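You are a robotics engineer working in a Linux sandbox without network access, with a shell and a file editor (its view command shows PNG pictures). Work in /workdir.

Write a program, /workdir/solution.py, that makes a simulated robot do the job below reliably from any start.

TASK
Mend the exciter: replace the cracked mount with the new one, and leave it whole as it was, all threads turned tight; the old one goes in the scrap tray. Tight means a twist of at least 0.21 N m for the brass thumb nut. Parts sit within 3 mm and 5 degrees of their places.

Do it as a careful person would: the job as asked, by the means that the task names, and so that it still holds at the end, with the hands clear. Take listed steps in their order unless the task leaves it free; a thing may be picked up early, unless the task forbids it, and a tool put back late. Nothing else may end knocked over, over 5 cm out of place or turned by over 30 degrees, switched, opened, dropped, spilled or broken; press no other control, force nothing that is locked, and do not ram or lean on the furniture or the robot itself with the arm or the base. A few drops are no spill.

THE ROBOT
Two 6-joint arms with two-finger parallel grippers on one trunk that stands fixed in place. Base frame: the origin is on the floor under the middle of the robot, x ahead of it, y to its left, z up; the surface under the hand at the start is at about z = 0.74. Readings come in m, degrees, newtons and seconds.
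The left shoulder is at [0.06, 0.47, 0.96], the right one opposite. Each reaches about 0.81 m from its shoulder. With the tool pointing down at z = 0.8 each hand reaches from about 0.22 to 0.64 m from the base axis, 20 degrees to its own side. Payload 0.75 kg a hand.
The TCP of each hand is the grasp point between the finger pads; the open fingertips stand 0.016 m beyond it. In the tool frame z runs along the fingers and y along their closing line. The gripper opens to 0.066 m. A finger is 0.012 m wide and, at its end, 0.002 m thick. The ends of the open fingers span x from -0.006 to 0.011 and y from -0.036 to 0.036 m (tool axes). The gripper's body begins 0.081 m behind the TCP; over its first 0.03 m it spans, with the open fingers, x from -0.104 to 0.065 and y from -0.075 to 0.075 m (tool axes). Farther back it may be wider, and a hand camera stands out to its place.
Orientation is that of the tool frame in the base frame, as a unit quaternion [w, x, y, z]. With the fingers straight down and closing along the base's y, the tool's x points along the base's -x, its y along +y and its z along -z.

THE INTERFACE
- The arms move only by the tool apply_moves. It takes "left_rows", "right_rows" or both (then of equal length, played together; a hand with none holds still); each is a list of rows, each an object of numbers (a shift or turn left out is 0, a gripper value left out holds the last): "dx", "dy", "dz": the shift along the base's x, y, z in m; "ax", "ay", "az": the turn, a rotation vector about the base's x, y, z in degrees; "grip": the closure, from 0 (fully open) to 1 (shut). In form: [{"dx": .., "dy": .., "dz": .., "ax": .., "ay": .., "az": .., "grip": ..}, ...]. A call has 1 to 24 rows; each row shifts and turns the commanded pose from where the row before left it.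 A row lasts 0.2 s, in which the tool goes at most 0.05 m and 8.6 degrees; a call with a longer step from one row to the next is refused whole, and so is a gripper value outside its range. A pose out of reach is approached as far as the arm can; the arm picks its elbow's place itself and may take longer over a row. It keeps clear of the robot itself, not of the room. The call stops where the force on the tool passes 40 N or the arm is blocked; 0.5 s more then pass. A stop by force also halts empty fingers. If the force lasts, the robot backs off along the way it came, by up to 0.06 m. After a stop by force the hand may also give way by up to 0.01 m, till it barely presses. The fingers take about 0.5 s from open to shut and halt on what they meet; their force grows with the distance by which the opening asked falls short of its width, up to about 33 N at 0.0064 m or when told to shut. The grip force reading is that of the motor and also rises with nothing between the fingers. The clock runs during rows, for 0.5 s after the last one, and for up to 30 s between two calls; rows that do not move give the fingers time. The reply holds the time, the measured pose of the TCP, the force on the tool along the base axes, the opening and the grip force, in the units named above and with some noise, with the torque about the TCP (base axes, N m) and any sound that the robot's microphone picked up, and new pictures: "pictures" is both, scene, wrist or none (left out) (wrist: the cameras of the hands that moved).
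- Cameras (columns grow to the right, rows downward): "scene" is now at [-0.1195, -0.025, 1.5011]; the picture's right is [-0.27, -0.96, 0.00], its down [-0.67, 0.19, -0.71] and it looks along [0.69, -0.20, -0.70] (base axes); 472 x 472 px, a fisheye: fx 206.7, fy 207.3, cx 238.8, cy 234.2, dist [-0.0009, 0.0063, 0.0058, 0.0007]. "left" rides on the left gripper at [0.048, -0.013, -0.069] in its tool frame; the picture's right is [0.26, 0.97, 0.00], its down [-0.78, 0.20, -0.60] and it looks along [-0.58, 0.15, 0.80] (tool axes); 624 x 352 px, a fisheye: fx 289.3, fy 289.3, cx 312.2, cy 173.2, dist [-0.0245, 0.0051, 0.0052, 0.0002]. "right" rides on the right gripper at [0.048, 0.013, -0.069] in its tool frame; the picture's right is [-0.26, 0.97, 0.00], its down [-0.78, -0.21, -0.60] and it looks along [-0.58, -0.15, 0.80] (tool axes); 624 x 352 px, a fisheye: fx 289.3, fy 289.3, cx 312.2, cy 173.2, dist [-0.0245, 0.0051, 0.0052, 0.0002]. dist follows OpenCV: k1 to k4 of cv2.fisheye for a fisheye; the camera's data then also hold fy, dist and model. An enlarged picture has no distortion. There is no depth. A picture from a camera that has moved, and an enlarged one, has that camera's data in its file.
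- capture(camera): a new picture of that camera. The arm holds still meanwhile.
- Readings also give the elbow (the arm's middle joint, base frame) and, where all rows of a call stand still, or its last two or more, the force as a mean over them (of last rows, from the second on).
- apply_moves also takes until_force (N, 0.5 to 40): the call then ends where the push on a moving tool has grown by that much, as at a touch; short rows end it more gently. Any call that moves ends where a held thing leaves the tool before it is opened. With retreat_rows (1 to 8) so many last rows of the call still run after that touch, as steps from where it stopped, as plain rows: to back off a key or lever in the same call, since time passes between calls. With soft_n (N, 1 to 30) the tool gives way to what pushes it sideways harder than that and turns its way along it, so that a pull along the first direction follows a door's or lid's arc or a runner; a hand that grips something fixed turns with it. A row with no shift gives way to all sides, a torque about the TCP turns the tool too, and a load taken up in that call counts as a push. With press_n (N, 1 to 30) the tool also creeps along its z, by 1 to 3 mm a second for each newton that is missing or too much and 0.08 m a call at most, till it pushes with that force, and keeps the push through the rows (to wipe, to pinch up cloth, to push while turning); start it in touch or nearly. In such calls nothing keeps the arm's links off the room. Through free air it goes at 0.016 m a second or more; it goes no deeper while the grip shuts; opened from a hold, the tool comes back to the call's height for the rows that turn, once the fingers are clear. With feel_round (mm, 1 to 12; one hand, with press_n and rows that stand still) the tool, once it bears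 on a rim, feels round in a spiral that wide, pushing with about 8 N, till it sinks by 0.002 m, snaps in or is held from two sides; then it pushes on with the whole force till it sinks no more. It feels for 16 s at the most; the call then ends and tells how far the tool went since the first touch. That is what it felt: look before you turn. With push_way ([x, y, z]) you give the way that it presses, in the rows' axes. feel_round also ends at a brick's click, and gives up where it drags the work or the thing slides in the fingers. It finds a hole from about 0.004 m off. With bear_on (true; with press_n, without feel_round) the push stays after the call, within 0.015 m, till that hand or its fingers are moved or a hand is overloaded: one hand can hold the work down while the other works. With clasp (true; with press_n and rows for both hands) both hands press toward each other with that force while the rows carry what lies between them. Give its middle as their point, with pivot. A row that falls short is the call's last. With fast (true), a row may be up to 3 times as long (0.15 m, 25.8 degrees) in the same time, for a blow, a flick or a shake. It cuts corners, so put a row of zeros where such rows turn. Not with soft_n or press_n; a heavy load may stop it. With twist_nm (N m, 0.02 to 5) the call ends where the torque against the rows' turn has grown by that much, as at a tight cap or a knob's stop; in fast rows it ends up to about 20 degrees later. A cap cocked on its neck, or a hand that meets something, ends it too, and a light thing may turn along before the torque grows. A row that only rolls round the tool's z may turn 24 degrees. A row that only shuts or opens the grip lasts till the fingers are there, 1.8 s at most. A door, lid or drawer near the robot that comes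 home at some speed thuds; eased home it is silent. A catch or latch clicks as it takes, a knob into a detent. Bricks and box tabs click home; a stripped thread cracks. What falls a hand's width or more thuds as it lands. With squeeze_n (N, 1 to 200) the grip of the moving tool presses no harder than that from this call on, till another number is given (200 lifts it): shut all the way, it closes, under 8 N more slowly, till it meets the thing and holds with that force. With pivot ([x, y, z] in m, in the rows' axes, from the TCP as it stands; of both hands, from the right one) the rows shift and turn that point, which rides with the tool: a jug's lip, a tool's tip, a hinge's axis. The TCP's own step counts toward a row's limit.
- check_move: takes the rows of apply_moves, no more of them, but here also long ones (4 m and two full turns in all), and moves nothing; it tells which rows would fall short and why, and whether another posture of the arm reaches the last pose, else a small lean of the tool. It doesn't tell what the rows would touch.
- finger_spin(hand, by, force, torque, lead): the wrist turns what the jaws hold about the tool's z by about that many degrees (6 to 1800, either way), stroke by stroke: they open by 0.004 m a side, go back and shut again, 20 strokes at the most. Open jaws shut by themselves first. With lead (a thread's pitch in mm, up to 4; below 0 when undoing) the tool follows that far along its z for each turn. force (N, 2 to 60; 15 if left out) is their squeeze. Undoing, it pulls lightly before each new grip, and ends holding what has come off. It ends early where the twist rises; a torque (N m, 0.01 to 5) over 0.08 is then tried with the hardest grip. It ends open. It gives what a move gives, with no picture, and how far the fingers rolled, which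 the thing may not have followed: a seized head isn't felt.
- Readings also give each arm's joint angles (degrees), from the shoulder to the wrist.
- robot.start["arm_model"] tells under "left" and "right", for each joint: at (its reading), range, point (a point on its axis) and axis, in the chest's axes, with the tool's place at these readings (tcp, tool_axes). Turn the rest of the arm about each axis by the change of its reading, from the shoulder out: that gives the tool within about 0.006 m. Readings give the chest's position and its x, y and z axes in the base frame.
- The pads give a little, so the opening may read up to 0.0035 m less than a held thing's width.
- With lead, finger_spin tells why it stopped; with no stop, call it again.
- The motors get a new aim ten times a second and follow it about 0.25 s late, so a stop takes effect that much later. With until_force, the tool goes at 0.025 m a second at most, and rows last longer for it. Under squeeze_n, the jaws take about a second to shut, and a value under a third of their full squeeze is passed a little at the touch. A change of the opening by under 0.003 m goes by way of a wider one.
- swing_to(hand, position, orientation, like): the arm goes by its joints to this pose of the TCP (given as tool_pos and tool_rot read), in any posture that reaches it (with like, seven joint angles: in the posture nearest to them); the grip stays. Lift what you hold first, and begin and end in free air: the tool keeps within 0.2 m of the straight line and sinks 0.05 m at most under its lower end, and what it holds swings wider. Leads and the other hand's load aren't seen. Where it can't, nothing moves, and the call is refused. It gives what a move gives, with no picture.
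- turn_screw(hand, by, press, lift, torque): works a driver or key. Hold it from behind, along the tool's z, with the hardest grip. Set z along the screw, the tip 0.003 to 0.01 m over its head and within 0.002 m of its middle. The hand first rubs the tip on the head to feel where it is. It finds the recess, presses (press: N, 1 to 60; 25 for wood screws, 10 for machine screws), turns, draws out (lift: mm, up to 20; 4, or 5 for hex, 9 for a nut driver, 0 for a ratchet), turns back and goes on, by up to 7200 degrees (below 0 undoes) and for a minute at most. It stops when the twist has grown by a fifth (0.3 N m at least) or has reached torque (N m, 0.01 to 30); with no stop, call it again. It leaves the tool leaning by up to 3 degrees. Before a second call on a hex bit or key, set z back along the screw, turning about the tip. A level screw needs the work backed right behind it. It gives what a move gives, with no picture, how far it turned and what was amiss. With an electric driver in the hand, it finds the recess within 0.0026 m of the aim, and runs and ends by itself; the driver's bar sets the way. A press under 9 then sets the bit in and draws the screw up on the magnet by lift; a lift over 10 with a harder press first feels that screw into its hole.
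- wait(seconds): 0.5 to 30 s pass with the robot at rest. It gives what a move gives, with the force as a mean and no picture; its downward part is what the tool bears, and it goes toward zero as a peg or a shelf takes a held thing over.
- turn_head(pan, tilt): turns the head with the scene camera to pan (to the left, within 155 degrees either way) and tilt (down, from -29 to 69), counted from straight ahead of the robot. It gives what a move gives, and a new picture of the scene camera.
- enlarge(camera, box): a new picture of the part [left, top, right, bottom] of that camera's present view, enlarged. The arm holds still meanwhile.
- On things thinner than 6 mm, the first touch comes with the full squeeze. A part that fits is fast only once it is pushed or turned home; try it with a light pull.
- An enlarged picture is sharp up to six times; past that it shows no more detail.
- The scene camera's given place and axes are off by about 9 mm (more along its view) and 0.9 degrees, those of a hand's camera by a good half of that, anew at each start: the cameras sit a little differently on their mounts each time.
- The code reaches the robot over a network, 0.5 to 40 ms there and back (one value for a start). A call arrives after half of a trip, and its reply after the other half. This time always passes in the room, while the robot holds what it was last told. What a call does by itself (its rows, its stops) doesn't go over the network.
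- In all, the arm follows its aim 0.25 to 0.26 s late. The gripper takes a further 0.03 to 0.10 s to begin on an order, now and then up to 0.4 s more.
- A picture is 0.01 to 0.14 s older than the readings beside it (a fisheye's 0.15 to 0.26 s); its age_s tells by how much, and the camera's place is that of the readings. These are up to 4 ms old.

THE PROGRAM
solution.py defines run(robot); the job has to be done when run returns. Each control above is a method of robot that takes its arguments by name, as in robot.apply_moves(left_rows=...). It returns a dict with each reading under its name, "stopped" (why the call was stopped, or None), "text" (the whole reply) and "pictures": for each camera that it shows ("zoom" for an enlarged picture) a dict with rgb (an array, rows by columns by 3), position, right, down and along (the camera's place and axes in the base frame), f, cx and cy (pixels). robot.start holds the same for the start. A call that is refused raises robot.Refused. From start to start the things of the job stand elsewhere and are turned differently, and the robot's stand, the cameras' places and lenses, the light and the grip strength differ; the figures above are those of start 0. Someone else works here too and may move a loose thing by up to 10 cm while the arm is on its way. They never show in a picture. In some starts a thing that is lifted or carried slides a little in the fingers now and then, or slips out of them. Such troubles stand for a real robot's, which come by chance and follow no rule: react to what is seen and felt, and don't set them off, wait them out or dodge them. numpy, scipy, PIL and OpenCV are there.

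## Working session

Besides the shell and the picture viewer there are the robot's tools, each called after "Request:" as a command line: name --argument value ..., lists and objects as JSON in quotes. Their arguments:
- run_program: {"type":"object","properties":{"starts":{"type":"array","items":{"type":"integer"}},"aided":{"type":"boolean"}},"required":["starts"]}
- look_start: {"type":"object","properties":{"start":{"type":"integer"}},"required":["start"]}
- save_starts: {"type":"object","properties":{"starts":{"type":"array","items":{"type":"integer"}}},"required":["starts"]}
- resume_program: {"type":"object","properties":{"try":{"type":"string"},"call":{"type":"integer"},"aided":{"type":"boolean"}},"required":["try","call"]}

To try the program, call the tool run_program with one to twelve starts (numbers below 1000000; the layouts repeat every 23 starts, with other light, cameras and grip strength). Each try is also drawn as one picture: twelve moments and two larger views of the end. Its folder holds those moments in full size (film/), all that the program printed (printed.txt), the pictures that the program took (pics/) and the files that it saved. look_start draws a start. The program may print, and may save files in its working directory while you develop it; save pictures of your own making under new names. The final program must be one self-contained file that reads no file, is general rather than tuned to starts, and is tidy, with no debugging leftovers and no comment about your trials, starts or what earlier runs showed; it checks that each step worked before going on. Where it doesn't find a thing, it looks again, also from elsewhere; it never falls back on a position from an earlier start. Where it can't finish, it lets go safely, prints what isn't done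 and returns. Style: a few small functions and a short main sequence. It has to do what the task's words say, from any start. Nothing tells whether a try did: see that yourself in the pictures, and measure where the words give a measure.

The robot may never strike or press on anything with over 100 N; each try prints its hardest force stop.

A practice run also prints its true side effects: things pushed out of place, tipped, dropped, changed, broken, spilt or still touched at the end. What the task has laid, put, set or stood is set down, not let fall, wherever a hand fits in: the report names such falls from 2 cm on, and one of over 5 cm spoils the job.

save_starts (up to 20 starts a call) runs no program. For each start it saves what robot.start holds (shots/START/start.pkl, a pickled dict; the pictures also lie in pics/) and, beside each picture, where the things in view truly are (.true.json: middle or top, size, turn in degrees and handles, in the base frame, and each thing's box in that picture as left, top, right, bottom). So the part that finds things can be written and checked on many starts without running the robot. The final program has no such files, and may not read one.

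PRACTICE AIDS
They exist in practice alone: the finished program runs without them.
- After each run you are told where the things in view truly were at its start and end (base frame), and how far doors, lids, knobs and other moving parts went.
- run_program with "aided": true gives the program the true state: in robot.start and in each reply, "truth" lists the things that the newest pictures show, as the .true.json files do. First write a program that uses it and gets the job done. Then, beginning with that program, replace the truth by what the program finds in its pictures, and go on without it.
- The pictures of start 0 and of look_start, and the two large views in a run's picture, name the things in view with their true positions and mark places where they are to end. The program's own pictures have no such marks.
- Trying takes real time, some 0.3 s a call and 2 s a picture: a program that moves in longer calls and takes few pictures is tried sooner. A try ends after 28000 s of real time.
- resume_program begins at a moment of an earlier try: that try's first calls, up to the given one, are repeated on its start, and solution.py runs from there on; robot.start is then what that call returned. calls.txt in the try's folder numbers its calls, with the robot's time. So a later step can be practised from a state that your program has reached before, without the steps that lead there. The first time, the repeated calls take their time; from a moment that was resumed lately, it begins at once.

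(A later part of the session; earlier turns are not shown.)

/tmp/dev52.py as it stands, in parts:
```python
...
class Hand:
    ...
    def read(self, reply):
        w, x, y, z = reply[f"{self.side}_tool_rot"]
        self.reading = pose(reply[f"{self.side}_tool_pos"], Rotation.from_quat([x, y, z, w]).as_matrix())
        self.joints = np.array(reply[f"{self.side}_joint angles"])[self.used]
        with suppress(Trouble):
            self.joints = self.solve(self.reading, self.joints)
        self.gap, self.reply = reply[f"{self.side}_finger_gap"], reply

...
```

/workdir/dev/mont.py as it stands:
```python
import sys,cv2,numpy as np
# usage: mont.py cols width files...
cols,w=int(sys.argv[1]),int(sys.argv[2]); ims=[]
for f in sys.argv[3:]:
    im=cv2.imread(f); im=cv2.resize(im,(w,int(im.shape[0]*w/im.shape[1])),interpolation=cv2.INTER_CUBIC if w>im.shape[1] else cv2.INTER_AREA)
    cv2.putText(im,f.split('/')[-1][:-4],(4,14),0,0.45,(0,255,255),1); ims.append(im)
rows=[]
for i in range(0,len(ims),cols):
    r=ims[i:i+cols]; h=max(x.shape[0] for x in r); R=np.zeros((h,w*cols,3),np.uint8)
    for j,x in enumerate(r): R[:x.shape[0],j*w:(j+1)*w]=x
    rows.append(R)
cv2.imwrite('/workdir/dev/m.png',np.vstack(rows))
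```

Request:
run_program --starts '[255,271,22,272,30,45,222,217]' --aided true

```text
start 255: the program ran to its end; ended at 1525 s after 841 calls; force stops 0; side effects: none; picture: runs/053_start255/film.png
truly, at the start (base frame, m): exciter bed middle [0.493, -0.011, 0.791], turned -91.0 degrees; motor platform middle [0.493, -0.011, 0.817], turned -91.0 degrees; mount middle [0.379, 0.029, 0.759], turned -176.0 degrees; top bush middle [0.494, 0.067, 0.805], turned -91.0 degrees; brass thumb nut middle [0.494, 0.067, 0.82], turned -91.0 degrees; brass thumb nut middle [0.492, -0.089, 0.82], turned -91.0 degrees; cracked mount middle [0.494, 0.067, 0.778], turned -91.0 degrees; scrap tray top [0.465, -0.256, 0.756], turned -91.0 degrees; exciter repair board middle [0.528, -0.012, 0.746], turned -91.0 degrees; scrap tray middle [0.465, -0.256, 0.767], turned -91.0 degrees
truly, at the end (base frame, m): exciter bed middle [0.498, -0.011, 0.791], turned -91.0 degrees; motor platform middle [0.498, -0.011, 0.817], turned -90.0 degrees; mount middle [0.499, 0.066, 0.778], turned 145.0 degrees; top bush middle [0.499, 0.066, 0.805], turned -93.0 degrees; mount middle [0.497, -0.089, 0.778], turned -91.0 degrees; top bush middle [0.498, -0.089, 0.805], turned -90.0 degrees; brass thumb nut middle [0.499, 0.067, 0.82], turned 138.0 degrees; brass thumb nut middle [0.497, -0.089, 0.82], turned 130.0 degrees; cracked mount middle [0.466, -0.255, 0.768], turned -109.0 degrees; scrap tray top [0.467, -0.255, 0.756], turned -91.0 degrees; scrap tray middle [0.467, -0.255, 0.767], turned -91.0 degrees
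Could not put the cracked mount in the tray: the right hand was stopped in row 14 (right hand): the held thing left the tool; the commanded pose is now the measured one.
The left nut is tight: 0.39 N m.
The right nut is tight: 0.45 N m.
all done

start 271: the program ran to its end; ended at 1372 s after 742 calls; force stops 0; side effects: none; picture: runs/053_start271/film.png
truly, at the start (base frame, m): exciter bed middle [0.492, 0.024, 0.791], turned -90.0 degrees; motor platform middle [0.492, 0.024, 0.817], turned -90.0 degrees; mount middle [0.394, 0.302, 0.764], turned 161.0 degrees; top bush middle [0.492, 0.102, 0.805], turned -90.0 degrees; mount middle [0.493, -0.054, 0.778], turned -90.0 degrees; top bush middle [0.493, -0.054, 0.805], turned -90.0 degrees; brass thumb nut middle [0.492, 0.102, 0.82], turned -90.0 degrees; brass thumb nut middle [0.493, -0.054, 0.82], turned -90.0 degrees; cracked mount middle [0.492, 0.102, 0.778], turned -90.0 degrees; scrap tray top [0.469, -0.222, 0.756], turned -90.0 degrees; scrap tray middle [0.469, -0.222, 0.767], turned -90.0 degrees; exciter repair board middle [0.527, 0.024, 0.746], turned -90.0 degrees
truly, at the end (base frame, m): exciter bed middle [0.497, 0.025, 0.791], turned -89.0 degrees; motor platform middle [0.498, 0.024, 0.817], turned -89.0 degrees; mount middle [0.497, 0.102, 0.778], turned 119.0 degrees; top bush middle [0.496, 0.103, 0.805], turned -91.0 degrees; mount middle [0.499, -0.053, 0.778], turned -89.0 degrees; top bush middle [0.499, -0.053, 0.805], turned -89.0 degrees; brass thumb nut middle [0.496, 0.103, 0.82], turned -155.0 degrees; brass thumb nut middle [0.499, -0.053, 0.82], turned 138.0 degrees; cracked mount middle [0.467, -0.221, 0.768], turned -145.0 degrees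; scrap tray top [0.471, -0.22, 0.756], turned -90.0 degrees; scrap tray middle [0.471, -0.22, 0.767], turned -90.0 degrees
The left nut is tight: 0.35 N m.
The right nut is tight: 0.34 N m.
all done

start 22: the program ran to its end; ended at 1414 s after 767 calls; force stops 0; side effects: none; picture: runs/053_start22/film.png
truly, at the start (base frame, m): exciter bed middle [0.545, 0.162, 0.791], turned -92.0 degrees; motor platform middle [0.545, 0.162, 0.817], turned -92.0 degrees; mount middle [0.431, 0.402, 0.752], turned 75.0 degrees; mount middle [0.542, 0.084, 0.778], turned -92.0 degrees; top bush middle [0.542, 0.084, 0.805], turned -92.0 degrees; brass thumb nut middle [0.542, 0.084, 0.82], turned -92.0 degrees; cracked mount middle [0.547, 0.24, 0.778], turned -92.0 degrees; scrap tray top [0.511, -0.082, 0.756], turned -92.0 degrees; scrap tray middle [0.511, -0.082, 0.767], turned -92.0 degrees; exciter repair board middle [0.58, 0.161, 0.746], turned -92.0 degrees
truly, at the end (base frame, m): exciter bed middle [0.547, 0.162, 0.791], turned -92.0 degrees; motor platform middle [0.548, 0.161, 0.817], turned -92.0 degrees; top bush middle [0.551, 0.239, 0.805], turned -94.0 degrees; mount middle [0.544, 0.084, 0.778], turned -92.0 degrees; top bush middle [0.545, 0.083, 0.805], turned -99.0 degrees; brass thumb nut middle [0.551, 0.24, 0.82], turned -117.0 degrees; brass thumb nut middle [0.544, 0.084, 0.82], turned -175.0 degrees; cracked mount middle [0.512, -0.079, 0.768], turned 165.0 degrees; scrap tray top [0.513, -0.08, 0.756], turned -92.0 degrees; exciter repair board middle [0.58, 0.161, 0.746], turned -92.0 degrees
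The left nut is tight: 0.36 N m.
The right nut is tight: 0.39 N m.
all done

start 272: the program ran to its end; ended at 1503 s after 674 calls; force stops 0; side effects: none; picture: runs/053_start272/film.png
truly, at the start (base frame, m): exciter bed middle [0.495, 0.015, 0.791], turned -90.0 degrees; motor platform middle [0.495, 0.015, 0.817], turned -90.0 degrees; mount middle [0.384, 0.275, 0.76], turned 60.0 degrees; top bush middle [0.495, 0.093, 0.805], turned -90.0 degrees; mount middle [0.495, -0.063, 0.778], turned -90.0 degrees; top bush middle [0.495, -0.063, 0.805], turned -90.0 degrees; brass thumb nut middle [0.495, 0.093, 0.82], turned -90.0 degrees; brass thumb nut middle [0.495, -0.063, 0.82], turned -90.0 degrees; cracked mount middle [0.495, 0.093, 0.778], turned -90.0 degrees; scrap tray top [0.47, -0.23, 0.756], turned -90.0 degrees; scrap tray middle [0.47, -0.23, 0.767], turned -90.0 degrees; exciter repair board middle [0.53, 0.015, 0.746], turned -90.0 degrees
truly, at the end (base frame, m): exciter bed middle [0.495, 0.015, 0.791], turned -90.0 degrees; motor platform middle [0.495, 0.015, 0.817], turned -90.0 degrees; mount middle [0.384, 0.275, 0.76], turned 60.0 degrees; top bush middle [0.495, 0.093, 0.805], turned -90.0 degrees; mount middle [0.495, -0.063, 0.778], turned -90.0 degrees; top bush middle [0.495, -0.063, 0.805], turned -90.0 degrees; brass thumb nut middle [0.495, 0.093, 0.82], turned -90.0 degrees; brass thumb nut middle [0.529, -0.243, 0.766], turned 45.0 degrees; cracked mount middle [0.495, 0.093, 0.778], turned -90.0 degrees; scrap tray top [0.466, -0.231, 0.756], turned -91.0 degrees; exciter repair board middle [0.53, 0.015, 0.746], turned -90.0 degrees; red t-shirt middle [0.786, 0.385, 0.751]; scrap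 tray middle [0.466, -0.231, 0.767], turned -91.0 degrees; exciter leaflet middle [0.796, 0.045, 0.873], turned -87.0 degrees
Could not take off the right nut: the right hand was stopped in row 9 (right hand): the held thing left the tool; the commanded pose is now the measured one.
Could not take off the right nut: the right nut is not to be seen.
Could not take off the right nut: the right nut is not to be seen.
Could not take off the right nut: the right nut is not to be seen.
Could not take off the right nut: the right nut is not to be seen.
Could not take off the right nut: the right nut is not to be seen.
Could not take off the right nut: the right nut is not to be seen.
Could not take off the right nut: the right nut is not to be seen.
Could not take off the right nut: the right nut is not to be seen.
Could not take off the right nut: the right nut is not to be seen.
FAILED take off the right nut e, k, None)
                            ~~~~~~~^^^^^^^^^^^^^^^^^^^^^
  File "solution.py", line 1531, in attempt
    raise Trouble(f"trying to {words} fails again and again")
<run_path>.Trouble: trying to take off the right nut fails again and again

start 30: the program ran to its end; ended at 1668 s after 939 calls; force stops 0; side effects: none; picture: runs/053_start30/film.png
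truly, at the start (base frame, m): exciter bed middle [0.493, -0.077, 0.791], turned -90.0 degrees; motor platform middle [0.493, -0.077, 0.817], turned -90.0 degrees; mount middle [0.461, 0.203, 0.764], turned 117.0 degrees; top bush middle [0.494, 0.001, 0.805], turned -90.0 degrees; mount middle [0.493, -0.155, 0.778], turned -90.0 degrees; top bush middle [0.493, -0.155, 0.805], turned -90.0 degrees; brass thumb nut middle [0.494, 0.001, 0.82], turned -90.0 degrees; brass thumb nut middle [0.493, -0.155, 0.82], turned -90.0 degrees; cracked mount middle [0.494, 0.001, 0.778], turned -90.0 degrees; scrap tray top [0.466, -0.321, 0.756], turned -90.0 degrees; exciter repair board middle [0.528, -0.077, 0.746], turned -90.0 degrees; scrap tray middle [0.466, -0.321, 0.767], turned -90.0 degrees
truly, at the end (base frame, m): exciter bed middle [0.502, -0.066, 0.791], turned -88.0 degrees; motor platform middle [0.503, -0.066, 0.817], turned -88.0 degrees; mount middle [0.5, 0.012, 0.778], turned 70.0 degrees; top bush middle [0.5, 0.011, 0.805], turned -93.0 degrees; mount middle [0.505, -0.144, 0.778], turned -88.0 degrees; top bush middle [0.506, -0.144, 0.805], turned -83.0 degrees; brass thumb nut middle [0.5, 0.012, 0.82], turned 175.0 degrees; brass thumb nut middle [0.505, -0.144, 0.82], turned 174.0 degrees; cracked mount middle [0.471, -0.318, 0.768], turned -146.0 degrees; scrap tray top [0.468, -0.321, 0.756], turned -90.0 degrees; scrap tray middle [0.468, -0.321, 0.767], turned -90.0 degrees
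FAULT slip 1
FAULT slip 12
FAULT slip 75
FAULT nip
The left nut is tight: 0.45 N m.
The right nut is tight: 0.41 N m.
all done

start 45: the program ran to its end; ended at 1521 s after 822 calls; force stops 0; side effects: none; picture: runs/053_start45/film.png
truly, at the start (base frame, m): exciter bed middle [0.545, 0.162, 0.791], turned -92.0 degrees; motor platform middle [0.545, 0.162, 0.817], turned -92.0 degrees; mount middle [0.431, 0.402, 0.752], turned 75.0 degrees; top bush middle [0.547, 0.24, 0.805], turned -92.0 degrees; mount middle [0.542, 0.084, 0.778], turned -92.0 degrees; top bush middle [0.542, 0.084, 0.805], turned -92.0 degrees; brass thumb nut middle [0.547, 0.24, 0.82], turned -92.0 degrees; brass thumb nut middle [0.542, 0.084, 0.82], turned -92.0 degrees; scrap tray top [0.511, -0.082, 0.756], turned -92.0 degrees; scrap tray middle [0.511, -0.082, 0.767], turned -92.0 degrees; exciter repair board middle [0.58, 0.161, 0.746], turned -92.0 degrees
truly, at the end (base frame, m): exciter bed middle [0.547, 0.158, 0.791], turned -89.0 degrees; motor platform middle [0.548, 0.157, 0.817], turned -89.0 degrees; mount middle [0.547, 0.235, 0.778], turned 42.0 degrees; top bush middle [0.547, 0.235, 0.805], turned -92.0 degrees; mount middle [0.548, 0.079, 0.778], turned -90.0 degrees; top bush middle [0.549, 0.08, 0.805], turned -90.0 degrees; brass thumb nut middle [0.546, 0.236, 0.82], turned 21.0 degrees; brass thumb nut middle [0.548, 0.08, 0.82], turned 178.0 degrees; cracked mount middle [0.513, -0.079, 0.768], turned -167.0 degrees; scrap tray top [0.515, -0.08, 0.756], turned -92.0 degrees
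FAULT slip 24
FAULT slip 33
FAULT slip 88
The left nut is tight: 0.35 N m.
The right nut is tight: 0.45 N m.
all done

start 222: the program ran to its end; ended at 1571 s after 882 calls; force stops 0; side effects: none; picture: runs/053_start222/film.png
truly, at the start (base frame, m): exciter bed middle [0.494, -0.011, 0.791], turned -89.0 degrees; motor platform middle [0.494, -0.011, 0.817], turned -89.0 degrees; mount middle [0.441, 0.282, 0.764], turned 23.0 degrees; top bush middle [0.492, 0.067, 0.805], turned -89.0 degrees; mount middle [0.496, -0.089, 0.778], turned -89.0 degrees; top bush middle [0.496, -0.089, 0.805], turned -89.0 degrees; brass thumb nut middle [0.492, 0.067, 0.82], turned -89.0 degrees; brass thumb nut middle [0.496, -0.089, 0.82], turned -89.0 degrees; cracked mount middle [0.492, 0.067, 0.778], turned -89.0 degrees; scrap tray top [0.474, -0.256, 0.756], turned -89.0 degrees; scrap tray middle [0.474, -0.256, 0.767], turned -89.0 degrees; exciter repair board middle [0.529, -0.01, 0.746], turned -89.0 degrees
truly, at the end (base frame, m): exciter bed middle [0.503, -0.016, 0.791], turned -92.0 degrees; motor platform middle [0.503, -0.015, 0.817], turned -92.0 degrees; top bush middle [0.506, 0.061, 0.805], turned -94.0 degrees; mount middle [0.5, -0.094, 0.778], turned -92.0 degrees; top bush middle [0.5, -0.093, 0.805], turned -112.0 degrees; brass thumb nut middle [0.506, 0.062, 0.82], turned -90.0 degrees; brass thumb nut middle [0.5, -0.094, 0.82], turned 59.0 degrees; cracked mount middle [0.477, -0.254, 0.768], turned -134.0 degrees; scrap tray top [0.477, -0.256, 0.756], turned -89.0 degrees; scrap tray middle [0.477, -0.256, 0.767], turned -89.0 degrees
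FAULT slip 29
FAULT slip 60
FAULT slip 70
The left nut is tight: 0.47 N m.
Could not screw on the right nut: the right nut is not where it was.
FAULT nip
The right nut is tight: 0.34 N m.
all done

start 217: the program ran to its end; ended at 1738 s after 961 calls; force stops 0; side effects: none; picture: runs/053_start217/film.png
truly, at the start (base frame, m): exciter bed middle [0.549, 0.152, 0.791], turned -89.0 degrees; motor platform middle [0.549, 0.152, 0.817], turned -89.0 degrees; mount middle [0.471, 0.412, 0.764], turned -39.0 degrees; top bush middle [0.547, 0.23, 0.805], turned -89.0 degrees; brass thumb nut middle [0.547, 0.23, 0.82], turned -89.0 degrees; cracked mount middle [0.547, 0.23, 0.778], turned -89.0 degrees; scrap tray top [0.528, -0.093, 0.756], turned -89.0 degrees; scrap tray middle [0.528, -0.093, 0.767], turned -89.0 degrees; exciter repair board middle [0.584, 0.153, 0.746], turned -89.0 degrees
truly, at the end (base frame, m): exciter bed middle [0.563, 0.151, 0.791], turned -88.0 degrees; motor platform middle [0.563, 0.15, 0.817], turned -89.0 degrees; mount middle [0.561, 0.228, 0.778], turned -2.0 degrees; top bush middle [0.561, 0.228, 0.805], turned -91.0 degrees; mount middle [0.565, 0.073, 0.778], turned -88.0 degrees; top bush middle [0.565, 0.073, 0.805], turned -157.0 degrees; brass thumb nut middle [0.561, 0.229, 0.82], turned -158.0 degrees; brass thumb nut middle [0.565, 0.073, 0.82], turned -53.0 degrees; cracked mount middle [0.53, -0.089, 0.768], turned 149.0 degrees; scrap tray top [0.531, -0.092, 0.756], turned -89.0 degrees
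FAULT slip 5
Could not put on the new mount: the left hand was stopped in row 11 (left hand): the held thing left the tool; the commanded pose is now the measured one.
FAULT nip
The left nut is tight: 0.44 N m.
Could not screw on the right nut: the left hand was stopped in row 10 (left hand): the held thing left the tool; the commanded pose is now the measured one.
FAULT slip 110
FAULT nip
The right nut is tight: 0.38 N m.
all done
```

```bash
cd /workdir/runs/053_start272; n=$(grep -n "TROUBLE" notes.txt | head -1 | cut -d: -f1); sed -n "$((n-14)),$((n+75))p" notes.txt | grep -v "   mv " | cut -c1-170; ls *.jpg | head -40 | tr '\n' ' '
```

```text
look right [0.1 0.1 -0.2 -0.0 -0.0 -0.0] 0.71
  locate bed [0.0 -0.0 -0.0 -0.0 0.0 -0.0] -> [0.0 0.1 -0.2] 0.67
  shot 13
   settle 0 [-0.3 -1.3 -18.5 0.1 0.1 0.0]
   settle 1 [0.3 -0.8 -0.1 -1.0 1.0 0.0]
at r tip [0.1 -76.7 74.0] z [11.8 11.1] F [-2.3 -1.9 -2.0] Tz 0.00 gap 44.60 0.10 q6 0.5 t 243.2 
shut r tip [0.7 -76.6 74.4] z [12.0 11.0] F [3.5 3.0 0.0] Tz 0.02 gap 27.90 8.90 q6 0.5 t 245.3 
lifted r tip [-0.4 -77.4 114.1] z [11.9 10.9] F [0.3 -0.5 -5.7] Tz -0.02 gap 27.10 30.90 q6 0.4 t 248.4 
look right [0.0 -0.4 -0.1 0.1 -0.1 -0.0] 0.68
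  locate right nut [0.7 0.8 -0.6 0.9 -0.8 0.0] -> [-0.1 -77.8 108.5] 0.77
  shot 14
STOPPED stopped in row 9 (right hand): the held thing left the tool; the commanded pose is now the measured one
TROUBLE take_off the right hand was stopped in row 9 (right hand): the held thing left the tool; the commanded pose is now the measured one
  seek right nut 0.30 0.26 [15.7 -290.7 8.0] 25.88 -0.57 32 57
  seek right nut 0.30 0.33 [-82.7 -292.3 3.9] 24.93 43.83 48 63
  seek right nut 0.33 0.32 [12.7 -293.8 7.2] 25.03 45.04 46 63
  seek right nut 0.33 0.36 [-50.6 -182.8 19.0] 89.41 -90.05 42 70
  seek right nut 0.34 0.32 [-57.8 -182.5 18.9] 90.54 -104.97 60 70
  seek right nut 0.34 0.35 [-85.0 -286.0 2.8] 24.24 -0.19 51 63
  seek right nut 0.02 0.70 [-13.6 -76.3 60.9] 0.00 160.10 61 65
  shot 15
  seek right nut 0.21 0.23 [169.7 82.3 15.1] 180.00 -1.42 51 51
  seek right nut 0.23 0.21 [165.5 80.9 4.2] 25.45 44.10 33 33
  seek right nut 0.25 0.37 [164.9 107.8 3.4] 25.69 0.28 48 48
  seek right nut 0.28 0.26 [160.3 207.0 3.9] 25.57 0.31 54 54
  seek right nut 0.31 0.41 [163.0 162.0 4.7] 26.57 0.98 53 53
  seek right nut 0.32 0.35 [165.7 87.2 3.3] 25.35 -0.45 36 36
  seek right nut 0.00 0.00 [-3.9 -81.9 61.0] 0.00 0.00 0 0
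  shot 16
  seek right nut 0.34 0.36 [121.5 -354.7 -8.4] 24.64 -134.99 52 52
  seek right nut 0.34 0.24 [108.7 -367.0 -8.3] 24.38 44.59 57 57
  seek right nut 0.35 0.35 [122.2 -365.4 -9.0] 25.06 134.30 54 54
  seek right nut 0.36 0.33 [123.3 -359.5 -8.7] 24.92 179.35 55 55
  seek right nut 0.37 0.42 [-16.8 -184.4 14.9] 89.44 -90.06 40 62
  seek right nut 0.37 0.37 [-84.4 -286.2 3.3] 24.53 0.70 45 59
  seek right nut 0.01 0.19 [3.7 -83.3 77.3] 0.00 -41.08 64 64
  shot 17
  seek right nut 0.19 0.31 [-41.2 -6.2 15.1] 89.95 -179.98 67 67
  seek right nut 0.20 0.24 [-42.3 -1.1 15.2] 89.79 -165.02 64 64
  seek right nut 0.22 0.37 [-53.2 -6.2 4.2] 25.67 -0.25 56 67
  seek right nut 0.22 0.38 [-60.7 -1.8 14.4] 89.50 -14.93 86 87
  seek right nut 0.27 0.44 [165.5 89.2 3.0] 26.13 0.81 56 56
  seek right nut 0.31 0.31 [172.1 -50.5 2.5] 24.68 0.87 56 56
  seek right nut 0.01 0.17 [3.7 -72.2 77.4] 0.00 28.12 66 66
  shot 18
  seek right nut 0.23 0.41 [-108.5 83.4 3.4] 89.66 -179.91 54 54
  seek right nut 0.23 0.50 [-54.9 30.3 3.6] 25.02 -0.04 45 53
  seek right nut 0.23 0.45 [-60.5 30.3 14.7] 89.10 -0.00 73 73
  seek right nut 0.26 0.39 [-265.7 63.1 2.9] 88.82 90.02 68 68
  seek right nut 0.32 0.38 [-131.7 83.8 3.1] 90.88 -89.69 54 54
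  seek right nut 0.34 0.34 [-265.6 83.5 3.0] 90.96 -89.77 62 62
  seek right nut 0.00 0.00 [-3.9 -81.9 61.0] 0.00 0.00 0 0
  shot 19
  seek right nut 0.33 0.51 [-83.4 -233.1 4.0] 24.94 44.52 44 54
  seek right nut 0.34 0.28 [-93.3 -284.8 14.5] 89.97 0.02 71 71
  seek right nut 0.36 0.60 [-85.0 -234.3 3.6] 25.05 0.27 49 57
  seek right nut 0.37 0.57 [-85.9 -257.4 3.0] 24.67 -0.51 44 52
  seek right nut 0.38 0.27 [-83.4 -285.4 3.7] 25.53 0.65 35 50
  seek right nut 0.39 0.37 [-82.6 -200.4 3.9] 25.04 -0.42 46 58
  seek right nut 0.02 0.36 [-4.0 -81.0 61.0] 0.00 73.44 24 24
  shot 20
look right [-0.3 -0.2 0.2 -0.0 0.1 0.1] 0.73
  seek right nut 0.31 0.32 [23.5 -202.8 19.1] 90.08 179.96 54 65
  seek right nut 0.32 0.40 [22.2 -204.5 18.8] 90.49 -165.08 59 65
  seek right nut 0.32 0.23 [24.2 -291.8 18.8] 90.25 165.01 50 63
  seek right nut 0.35 0.00 [157.4 -103.0 14.8] 90.00 135.00 19 44
  seek right nut 0.37 0.25 [14.8 -294.6 18.9] 89.73 -0.14 70 74
  seek right nut 0.38 0.00 [131.8 -97.4 14.8] 90.00 -45.00 11 51
  seek right nut 0.01 0.16 [-6.7 -74.1 77.0] 0.00 122.81 50 61
  shot 21
look right [-0.4 1.6 0.1 -0.1 0.0 -0.0] 0.70
  seek right nut 0.31 0.00 [108.4 -156.0 14.8] 90.00 135.00 0 45
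  seek right nut 0.31 0.00 [92.3 -144.2 14.8] 90.00 -60.00 0 40
  seek right nut 0.35 0.25 [23.8 -288.0 18.8] 90.11 179.95 53 64
  seek right nut 0.35 0.34 [-7.7 -308.1 18.4] 89.55 90.06 37 60
  seek right nut 0.38 0.45 [-52.9 -290.4 18.8] 90.82 -90.31 55 56
  seek right nut 0.41 0.00 [91.8 -155.4 14.8] 90.00 -45.00 7 45
  seek right nut 0.08 0.00 [4.1 -81.5 69.0] 0.00 0.00 0 51
  shot 22
look right [-0.1 -0.4 0.2 -0.1 0.1 -0.0] 0.71
  seek right nut 0.29 0.37 [13.4 -199.4 19.0] 89.87 -15.06 65 70
  seek right nut 0.30 0.18 [25.0 -201.7 19.1] 89.50 -179.99 49 60
s001_sought.jpg s002_found.jpg s003_found.jpg s004_bed.jpg s005_bed.jpg s006_gauge.jpg s007_gauge.jpg s008_gauge.jpg s009_gauge.jpg s010_gauge.jpg s011_gauge.jpg s012_bed.jpg s013_bed.jpg s014_nut.jpg s015_sought.jpg s016_sought.jpg s017_sought.jpg s018_sought.jpg s019_sought.jpg s020_sought.jpg s021_sought.jpg s022_sought.jpg s023_sought.jpg s024_sought.jpg s025_sought.jpg s026_sought.jpg s027_sought.jpg s028_sought.jpg s029_sought.jpg s030_sought.jpg s031_sought.jpg s032_sought.jpg s033_sought.jpg s034_sought.jpg s035_sought.jpg s036_sought.jpg s037_sought.jpg s038_sought.jpg s039_sought.jpg s040_sought.jpg 
```

```bash
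cd /workdir/runs/053_start272; python ../../dev/mont.py 3 624 s014_nut.jpg s015_sought.jpg s017_sought.jpg s021_sought.jpg s022_sought.jpg s023_sought.jpg s024_sought.jpg s025_sought.jpg s026_sought.jpg; ls ../../dev/m.png; ls m.png
```

```text
../../dev/m.pngls: cannot access 'm.png': No such file or directory
```

View /workdir/dev/m.png

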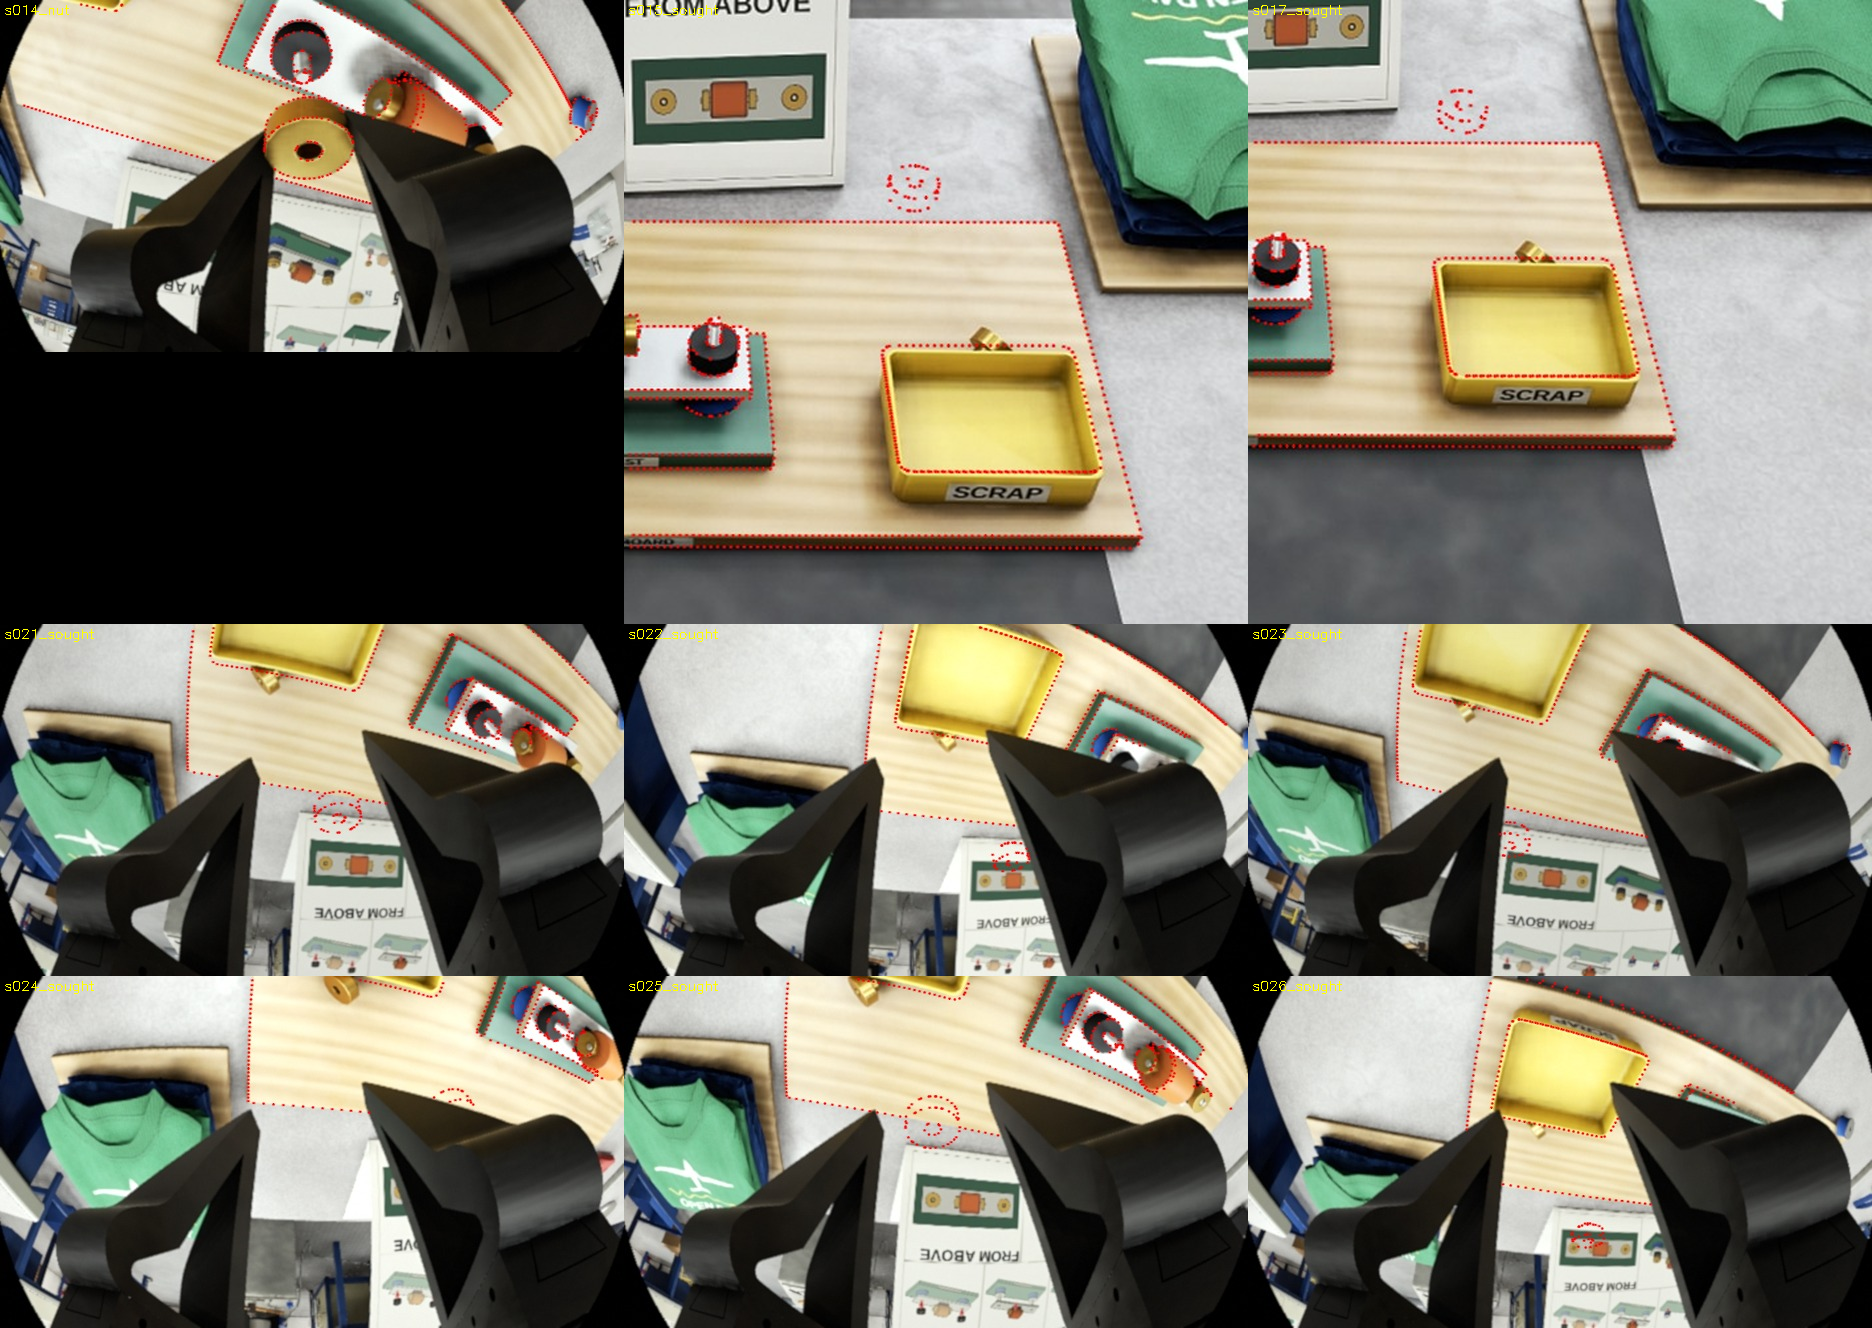

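```bash
cd /workdir/runs/053_start272; grep -n "check\|TROUBLE" notes.txt | cut -c1-120 | head -12; python - <<'E'
import re,numpy as np
L=open('notes.txt').read().split('\n'); pend=[]
for l in L:
    m=re.match(r'\s*seek right nut (\S+) (\S+) \[(\S+) (\S+) (\S+)\] (.*)',l)
    if m and np.hypot(float(m[3])-34,float(m[4])+258)<15: pend.append(l)
    m=re.match(r'\s*shot (\d+)',l)
    if m:
        if pend and int(m[1])<100: print(m[1],*[p[16:] for p in pend[-3:]],sep=' |')
        pend=[]
E
cat ../../dev/p2_view.py; cat ../../dev/replay.py
```

```text
202:TROUBLE take_off the right hand was stopped in row 9 (right hand): the held thing left the tool; the commanded pose 
413:TROUBLE take_off the right nut is not to be seen
422:check bed 0.62 [0.5 0.3 0.2 0.1 -0.0 -0.0]
429:check tray 0.65 [-3.8 -0.3 0.1 -0.0 -0.0 -1.3]
634:TROUBLE take_off the right nut is not to be seen
643:check bed 0.63 [-0.2 -0.1 0.0 0.0 0.0 0.1]
650:check tray 0.67 [0.0 -0.0 -0.0 0.0 0.0 0.2]
855:TROUBLE take_off the right nut is not to be seen
864:check bed 0.62 [-0.0 -0.0 -0.0 -0.0 0.0 -0.0]
871:check tray 0.66 [0.0 -0.0 0.0 0.0 -0.0 0.1]
1076:TROUBLE take_off the right nut is not to be seen
1085:check bed 0.59 [0.2 0.0 -0.0 -0.0 -0.0 -0.0]
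24 | 0.38 0.41 [38.3 -256.0 3.2] 24.51 -91.22 43 43 | 0.39 0.38 [41.1 -257.0 3.4] 24.83 -135.58 51 51 | 0.40 0.39 [38.5 -257.5 3.3] 25.00 -178.63 47 47
31 | 0.35 0.42 [37.3 -255.9 15.0] 180.00 1.14 64 96 | 0.35 0.36 [24.0 -264.1 14.3] 89.44 -0.00 42 74
42 | 0.33 0.61 [21.5 -259.6 14.7] 90.15 14.93 38 76
45 | 0.36 0.48 [33.8 -256.6 3.4] 24.01 -44.44 44 44 | 0.38 0.40 [41.7 -256.8 3.3] 24.88 -136.59 54 54 | 0.40 0.29 [38.7 -257.8 3.3] 25.38 179.91 51 51
52 | 0.35 0.38 [37.5 -256.4 2.7] 26.05 -179.67 56 64
66 | 0.37 0.39 [37.5 -255.4 3.2] 24.80 -90.43 49 49 | 0.37 0.40 [39.2 -261.4 15.0] 90.41 -44.92 74 74 | 0.38 0.47 [40.9 -256.8 3.4] 24.26 -136.28 51 51
73 | 0.31 0.37 [36.8 -260.3 3.1] 25.50 134.88 52 68 | 0.31 0.43 [33.1 -260.4 3.0] 24.95 91.19 52 67 | 0.36 0.43 [36.8 -255.8 15.0] 180.00 153.34 71 94
87 | 0.34 0.33 [38.7 -261.9 14.8] 89.87 -30.15 72 72 | 0.35 0.39 [37.7 -255.4 3.0] 24.73 -91.38 53 53 | 0.42 0.48 [41.1 -256.7 3.2] 24.80 -135.42 52 52
94 | 0.32 0.29 [39.0 -259.4 14.9] 89.23 -45.14 66 66 | 0.32 0.53 [39.8 -260.9 14.8] 89.91 179.98 47 64 | 0.33 0.41 [33.9 -255.6 15.0] 180.00 30.20 62 92


class View:
    """One picture, with its lens and its edges."""

    def __init__(self, picture):
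        self.rgb, self.screens, self.share = picture["rgb"], [], 0
        self.focal = np.array([picture["f"], picture.get("fy", picture["f"])])
        self.centre, self.dist = np.array([picture["cx"], picture["cy"]]), picture.get("dist")
        axes = np.array([picture["right"], picture["down"], picture["along"]]).T
        self.pose = pose(picture["position"], Rotation.from_matrix(axes).as_matrix())
        self.lab = cv2.cvtColor(self.rgb.astype(np.float32) / 255, cv2.COLOR_RGB2Lab)
        smooth = cv2.GaussianBlur(self.lab, (0, 0), 0.8)
        gx, gy = cv2.Sobel(smooth, -1, 1, 0, scale=0.125), cv2.Sobel(smooth, -1, 0, 1, scale=0.125)
        self.slopes = np.dstack([gx, gy])
        field = np.dstack([(gx * gx - gy * gy).sum(2), 2 * (gx * gy).sum(2)])
        self.field = field / (norm(field, axis=2, keepdims=True) + 3.0 ** 2)

    def project(self, points):
        """Pixels of points given in the camera's frame."""
        flat, depth = points[..., :2], points[..., 2:]
        if self.dist is None:
            return flat / np.maximum(depth, 1e-4) * self.focal + self.centre
        radius = norm(flat, axis=-1, keepdims=True) + 1e-12
        theta = np.arctan2(radius, depth)
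        return flat / radius * theta * np.polyval([*self.dist[::-1], 1], theta ** 2) * self.focal + self.centre

    def sample(self, image, pixels):
        pixels = np.float32(pixels)
        return cv2.remap(image, pixels[..., 0], pixels[..., 1], cv2.INTER_LINEAR)

    def contour(self, things, screens=(), spacing=3.0):
        """Points and directions along the visible edges of things, a list of (solids, frame)."""
        eye, points, ways = self.pose[:3, 3], [], []
        for solids, frame in things:
            ends = carry(frame, np.vstack([s.outline(carry(inv(frame), eye)) for s in solids if s.drawn]))
            span = ends[:, 1] - ends[:, 0]
            sight = ends.mean(1) - eye
            seen = norm(np.cross(span, sight), axis=1) / (sight ** 2).sum(1) * self.focal[0]
            mark = np.arange(0.5, seen.sum() / spacing) * spacing
            edge = np.searchsorted(np.cumsum(seen), mark)
            points.append(ends[edge, 1] - span[edge] * ((np.cumsum(seen)[edge] - mark) / seen[edge])[:, None])
            ways.append(span[edge] / norm(span[edge], axis=1, keepdims=True))
        points, ways = np.vstack(points), np.vstack(ways)
        local = carry(inv(self.pose), points)
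        pixels = self.project(local)
        keep = (pixels > 3).all(1) & (pixels < np.array(self.rgb.shape[1::-1]) - 4).all(1)
        keep &= local[:, 2] > 0.5 * norm(local, axis=1)
        points, ways = points[keep], ways[keep]
        for solids, frame in [*things, *screens]:
            back = inv(frame)
            for solid in [solid for solid in solids if solid.firm]:
                keep = ~solid.hides(carry(back, eye), carry(back, points))
                points, ways = points[keep], ways[keep]
        return points, ways

    def flow(self, points, ways, pivot):
        """Pixels of edge points, the edges' normals, and how the pixels move with a step about the pivot."""
        back = inv(self.pose)
        pixels = self.project(carry(back, points))
        shift = np.stack([self.project(carry(back, points + 1e-5 * e)) - pixels for e in np.eye(3)], -1) / 1e-5
        along = np.einsum("nij,nj->ni", shift, ways)
        normals = along[:, ::-1] * [1, -1] / norm(along, axis=1, keepdims=True)
        return pixels, normals, np.concatenate([shift, np.radians(np.cross((points - pivot)[:, None], shift))], 2)

    def support(self, field, pixels, normals):
        """For each row of pixels, how well the edges there agree with these normals."""
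        double = np.c_[normals[:, 0] ** 2 - normals[:, 1] ** 2, 2 * normals.prod(1)]
        return self.sample(field, pixels).reshape(len(pixels), -1) @ double.ravel() / len(normals)

    def unexplained(self, things, blur):
        """The edges that do not belong to these things."""
        field = self.field.copy()
        for pixel in self.project(carry(inv(self.pose), self.contour(things, spacing=1.5)[0])) if things else []:
            cv2.circle(field, pixel.round().astype(int).tolist(), 2, (0, 0), -1)
        return cv2.GaussianBlur(field, (0, 0), blur)

    def scores(self, field, things, frame, shifts):
        """For each shift of a frame, how well the things that ride on it lie on edges."""
        points, ways = self.contour([(solids, frame @ place) for solids, place in things])
        if len(points) < 12:
            return np.zeros(len(shifts))
        points, ways = points[::len(points) // 70 + 1], ways[::len(points) // 70 + 1]
        pixels = self.project(carry(inv(self.pose), points + shifts[:, None]))
        return self.support(field, pixels, self.flow(points, ways, frame[:3, 3])[1])

    def scan(self, field, things, frame, shifts):
        """The best score among these shifts, and the frame so shifted."""
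        scores = self.scores(field, things, frame, shifts)
        return scores.max(), pose(shifts[scores.argmax()]) @ frame

    def search(self, pixels, normals, motion, spread):
        """The step, within about spread, that lays most of the contour on edges."""
        rng = np.random.default_rng(0)
        motion = motion @ spread
        steps = rng.normal(size=(3000, 6))
        steps[0] = 0
        across = np.einsum("ni,nij->nj", normals, motion)
        reach = np.sqrt((across ** 2).sum(1).mean())
        blur = max(reach / 3, 1.5)
        while True:
            field = cv2.GaussianBlur(self.field, (0, 0), blur)
            shape = np.linalg.cholesky(inv(across.T @ across / len(across) / blur ** 2 + 4 * np.eye(6)))
            for _ in range(4):
                moved = pixels + (steps @ motion.reshape(-1, 6).T).reshape(len(steps), -1, 2)
                score = self.support(field, moved, normals) * (1 - 0.01 * (steps ** 2).sum(1))
                best = steps[np.argsort(-score)[:60]]
                steps = np.vstack([best, np.repeat(best, 10, 0) + rng.normal(size=(600, 6)) @ shape.T * 0.5])
            if blur <= 1.5:
                return spread @ best[0]
            blur = max(blur / 1.7, 1.5)

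    def nearest_edges(self, pixels, normals, reach):
        """How far along each normal the nearest clear edge lies, and how clear it is (0 to 1)."""
        marks = np.arange(-reach - 1, reach + 1.1, 0.5)
        line = pixels[:, None] + marks[:, None] * normals[:, None]
        slope = sum(self.sample(self.slopes[..., 3 * k:3 * k + 3], line) * normals[:, None, None, k] for k in (0, 1))
        size = norm(slope, axis=2)
        left, middle, right = size[:, :-2], size[:, 1:-1], size[:, 2:]
        merit = np.sqrt(middle) * ((middle > left) & (middle >= right)) * np.exp(-(marks[1:-1] / reach) ** 2)
        rows, peak = np.arange(len(pixels)), merit.argmax(1)
        left, middle, right = left[rows, peak], middle[rows, peak], right[rows, peak]
        finer = 0.25 * (right - left) / np.maximum(2 * middle - left - right, 1e-6)
        return marks[peak + 1] + finer.clip(-0.3, 0.3), (merit.max(1) > 0) * middle ** 2 / (middle ** 2 + 1.5 ** 2)

    def fit(self, things, frame, spread, screens=()):
        """Where things that ride on one frame are: the frame, its covariance and the share of matching edges.

        The frame is sought within spread: six standard deviations, or a matrix of them.
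        """
        spread = np.diag(spread) if np.ndim(spread) == 1 else spread
        guess, information, share = frame, inv(spread @ spread.T), 0.0
        prior = information
        for reach in (None, None, 4, 3, 2, 2):
            points, ways = self.contour([(solids, frame @ place) for solids, place in things], screens)
            if len(points) < 12:
                return guess, inv(prior), 0.0
            pixels, normals, motion = self.flow(points, ways, frame[:3, 3])
            if reach is None:
                some = slice(None, None, len(points) // 300 + 1)
                width = spread if frame is guess else spread / 4
                frame = nudged(frame, self.search(pixels[some], normals[some], motion[some], width))
                continue
            miss, clear = self.nearest_edges(pixels, normals, reach)
            across, step = np.einsum("ni,nij->nj", normals, motion), np.zeros(6)
            for _ in range(6):
                match = clear / (1 + ((miss - across @ step) / (0.3 * reach)) ** 2) ** 2
                information = across.T * (0.5 * match) @ across + prior
                step = np.linalg.solve(information, across.T @ (0.5 * match * miss) - prior @ offset(frame, guess))
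            frame, share = nudged(frame, step), np.mean(clear * (np.abs(miss - across @ step) < 1))
        return frame, inv(information), share
# replay.py BUILD RUN : replays a logged run and dumps the inputs of Scene.seek
import sys, os, glob, pickle, time, json, cv2, numpy as np
cv2.setNumThreads(1)
build, run = sys.argv[1:3]; run = os.path.abspath(run); tag = os.path.basename(run)
work = '/tmp/replay/' + tag; os.makedirs(work, exist_ok=True); src = open(build).read(); os.chdir(work)
log = pickle.load(open(run + '/log.pkl', 'rb'))
files = sorted((f for f in glob.glob(run + '/pics/*.png') if not os.path.basename(f).startswith('000')), key=lambda f: int(os.path.basename(f).split('_')[0]))
class Done(BaseException): pass
class Fake:
    class Refused(Exception): pass
    def __init__(s):
        s.i = s.p = 0; s.start = pickle.load(open('/workdir/shots/%s/start.pkl' % tag.split('start')[-1], 'rb')); s.truth = {}; s.file = None
    def __getattr__(s, name):
        def f(**kw):
            if s.i >= len(log): raise Done()
            n, k, o = log[s.i]
            if n != name:
                if name == 'swing_to': raise s.Refused('refused')
                print('diverged', s.i, n, name); raise Done()
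            s.i += 1; o = dict(o); P = {}
            for c in sorted(o['pictures']):
                P[c] = dict(o['pictures'][c], rgb=cv2.imread(files[s.p])[..., ::-1].copy()); s.file = files[s.p]; s.p += 1; s.truth = o.get('truth')
            o['pictures'] = P
            return o
        return f
G = {'__name__': 'sol'}; exec(src, G); r = Fake(); G['shot'] = lambda *a: None; G['dump'] = lambda *a: None; G['Log'].save = lambda s: None
real = G['Scene'].seek; cases = []
def seek(self, view, part, centre, reach):
    N = G['named'](self); key = lambda o: next((n for n in N if N[n] is o), None)
    c = dict(run=tag, file=r.file, call=r.i, truth=r.truth, pose=view.pose.copy(), focal=view.focal, pp=view.centre, dist=view.dist, part=part.name, centre=centre, reach=reach, share=view.share,
             fingers=[f for s, f in view.screens], known=[p.name for p in self.parts], parts={n: (p.place, key(p.on) if not isinstance(p.on, G['Hand']) else None) for n, p in N.items() if isinstance(p, G['Part'])}, head=self.head, base=self.hands[0].base)
    c['result'] = real(self, view, part, centre, reach); cases.append(c)
    return c['result']
G['Scene'].seek = seek
n = [0]; att = G['recover']
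def recover(scene, failures):
    if failures > 2: raise Done()
    return att(scene, failures)
G['recover'] = recover
t = time.time()
try: G['run'](r)
except Done: pass
os.makedirs('/workdir/dev/cases', exist_ok=True); pickle.dump(cases, open('/workdir/dev/cases2/%s.pkl' % tag, 'wb'))
print(tag, 'calls', r.i, 'of', len(log), 'cases', len(cases), 'time %.0f' % (time.time() - t))
```

Request:
save_starts --starts '[272]'

```text
shots/272: start.pkl, pics/000_scene.true.json, pics/000_right.true.json, pics/000_left.true.json
```

```bash
cd /workdir/dev; cp ../solution.py build053.py; ls cases2 | head -3; ls *.py | tr '\n' ' '; grep -l cases2 *.py; sed -n 1,65p p3_parts.py
```

```text
042_start122.pkl
042_start217.pkl
042_start222.pkl
base.py build053.py dbg.py drift.py drops.py droptest.py e1.py e10.py e11.py e12.py e13.py e14.py e15.py e16.py e17.py e2.py e3.py e37.py e38.py e39.py e4.py e40.py e41.py e42.py e43.py e44.py e45.py e46.py e5.py e6.py e7.py e8.py e9.py e_fix.py ed.py faults.py faults2.py feels.py final046.py mont.py nips.py over.py p1_geom.py p2_view.py p3_parts.py p4_hand.py p5_scene.py p6_plan.py p7_work.py plat.py plot.py replay.py shares.py stalls.py strokes.py sumr.py t1.py t10.py t11.py t12.py t13.py t14.py t15.py t16.py t17.py t18.py t19.py t2.py t20.py t21.py t22.py t23.py t24.py t25.py t26.py t27.py t28.py t29.py t3.py t30.py t31.py t4.py t5.py t6.py t7.py t8.py t9.py vt.py walk.py x1.py x2.py x3.py x4.py x5.py x6.py replay.py


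# ---------------------------------------------------------------- shapes, each standing on its own origin

def finger(side):
    """The wedge at the end of a finger and the rest of it, with the inner face of the tip at y = 0."""
    wedge = [(-2.6, 0, 16), (7.6, 0, 16), (-2.6, 2.2, 16), (7.2, 2.2, 16),
             (-18.4, 4.4, -28.7), (16, 4.4, -28.7), (-18.4, 20.7, -28.7), (16.4, 20.7, -28.7)]
    root = [(x, y, z) for z, xs, ys in ((-26, (-19, 17), (3, 21)), (-45, (-26, 30), (4, 28)), (-80, (-28, 30), (4, 28)))
            for x in xs for y in ys]
    scale = np.array([1, side, 1]) / 1000
    return [Solid(wedge * scale), Solid(root * scale, drawn=False)]


def bore(height, y=0):
    return lathe((0.0045, 0), (0.0045, height), at=(0, y))


FINGERS = {side: finger(side) for side in (1, -1)}
STUDS = {"left": 0.078, "right": -0.078}
STUD_TOP, UNDER_THREAD = 0.079, 0.054
SEATS = {"mount": 0.014, "platform": 0.038, "bush": 0.046, "nut": 0.061}
ROUND = {"mount": 0.024, "bush": 0.015, "nut": 0.015}
SHAPES = {
    "board": [box(0.27, 0.66, -0.012, 0, at=(0.035, 0))],
    "bed": [box(0.1, 0.23, 0, 0.0136)],
    "studs": [lathe((0.004, 0.014), (0.004, 0.0778), (0.003, STUD_TOP), at=(0, y)) for y in STUDS.values()],
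    "nut": [lathe((0.008, 0), (0.008, 0.005)), lathe((0.0148, 0.005), (0.0148, 0.015)), bore(0.015)],
    "bush": [lathe((0.015, 0), (0.015, 0.015)), bore(0.015)],
    "mount": [lathe((0.02, 0), (0.02, 0.024)), bore(0.024)],
    "platform": [box(0.052, 0.2, 0, 0.008), *[bore(0.008, y) for y in STUDS.values()], box(0.03, 0.034, 0.008, 0.018),
                 lathe((0.019, -0.022), (0.021, -0.02), (0.021, 0.02), (0.019, 0.022), lying=0.034),
                 lathe((0.012, -0.032), (0.012, 0.032), lying=0.028)],
    "tray": [box(0.1, 0.12, 0.0297, 0.03, rounded=0.0075, firm=False), box(0.094, 0.114, 0, 0.004, drawn=False),
             *[box(0.003, 0.11, 0, 0.03, at=(x, 0), drawn=False) for x in (-0.0485, 0.0485)],
             *[box(0.09, 0.003, 0, 0.03, at=(0, y), drawn=False) for y in (-0.0585, 0.0585)]],
}


class Part:
    """A thing with its place on whatever carries it: the bed, the tray, a hand or, with None, the bench.

    It notes whether it shows faintly, its place in the hand when gripped, and the hand's lean if it is put aslant.
    """

    def __init__(self, name, place, on=None):
        self.name, self.kind, self.place, self.on = name, name.split()[-1], place, on
        self.faint, self.gripped, self.aslant = False, None, None

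    def frame(self):
        return self.place if self.on is None else self.on.frame() @ self.place

    def set(self, frame, on):
        self.place, self.on = frame if on is None else inv(on.frame()) @ frame, on

    def thing(self):
        return SHAPES[self.kind], self.frame()

    def corners(self, frame):
        return carry(frame, np.vstack([solid.ends.reshape(-1, 3) for solid in SHAPES[self.kind]]))

    def distance(self, points):
        """How far the points are from it at least; below zero inside it."""
        local = carry(inv(self.frame()), points)
        return np.min([(local @ s.planes[:, :3].T + s.planes[:, 3]).max(1) for s in SHAPES[self.kind] if s.firm], 0)
```

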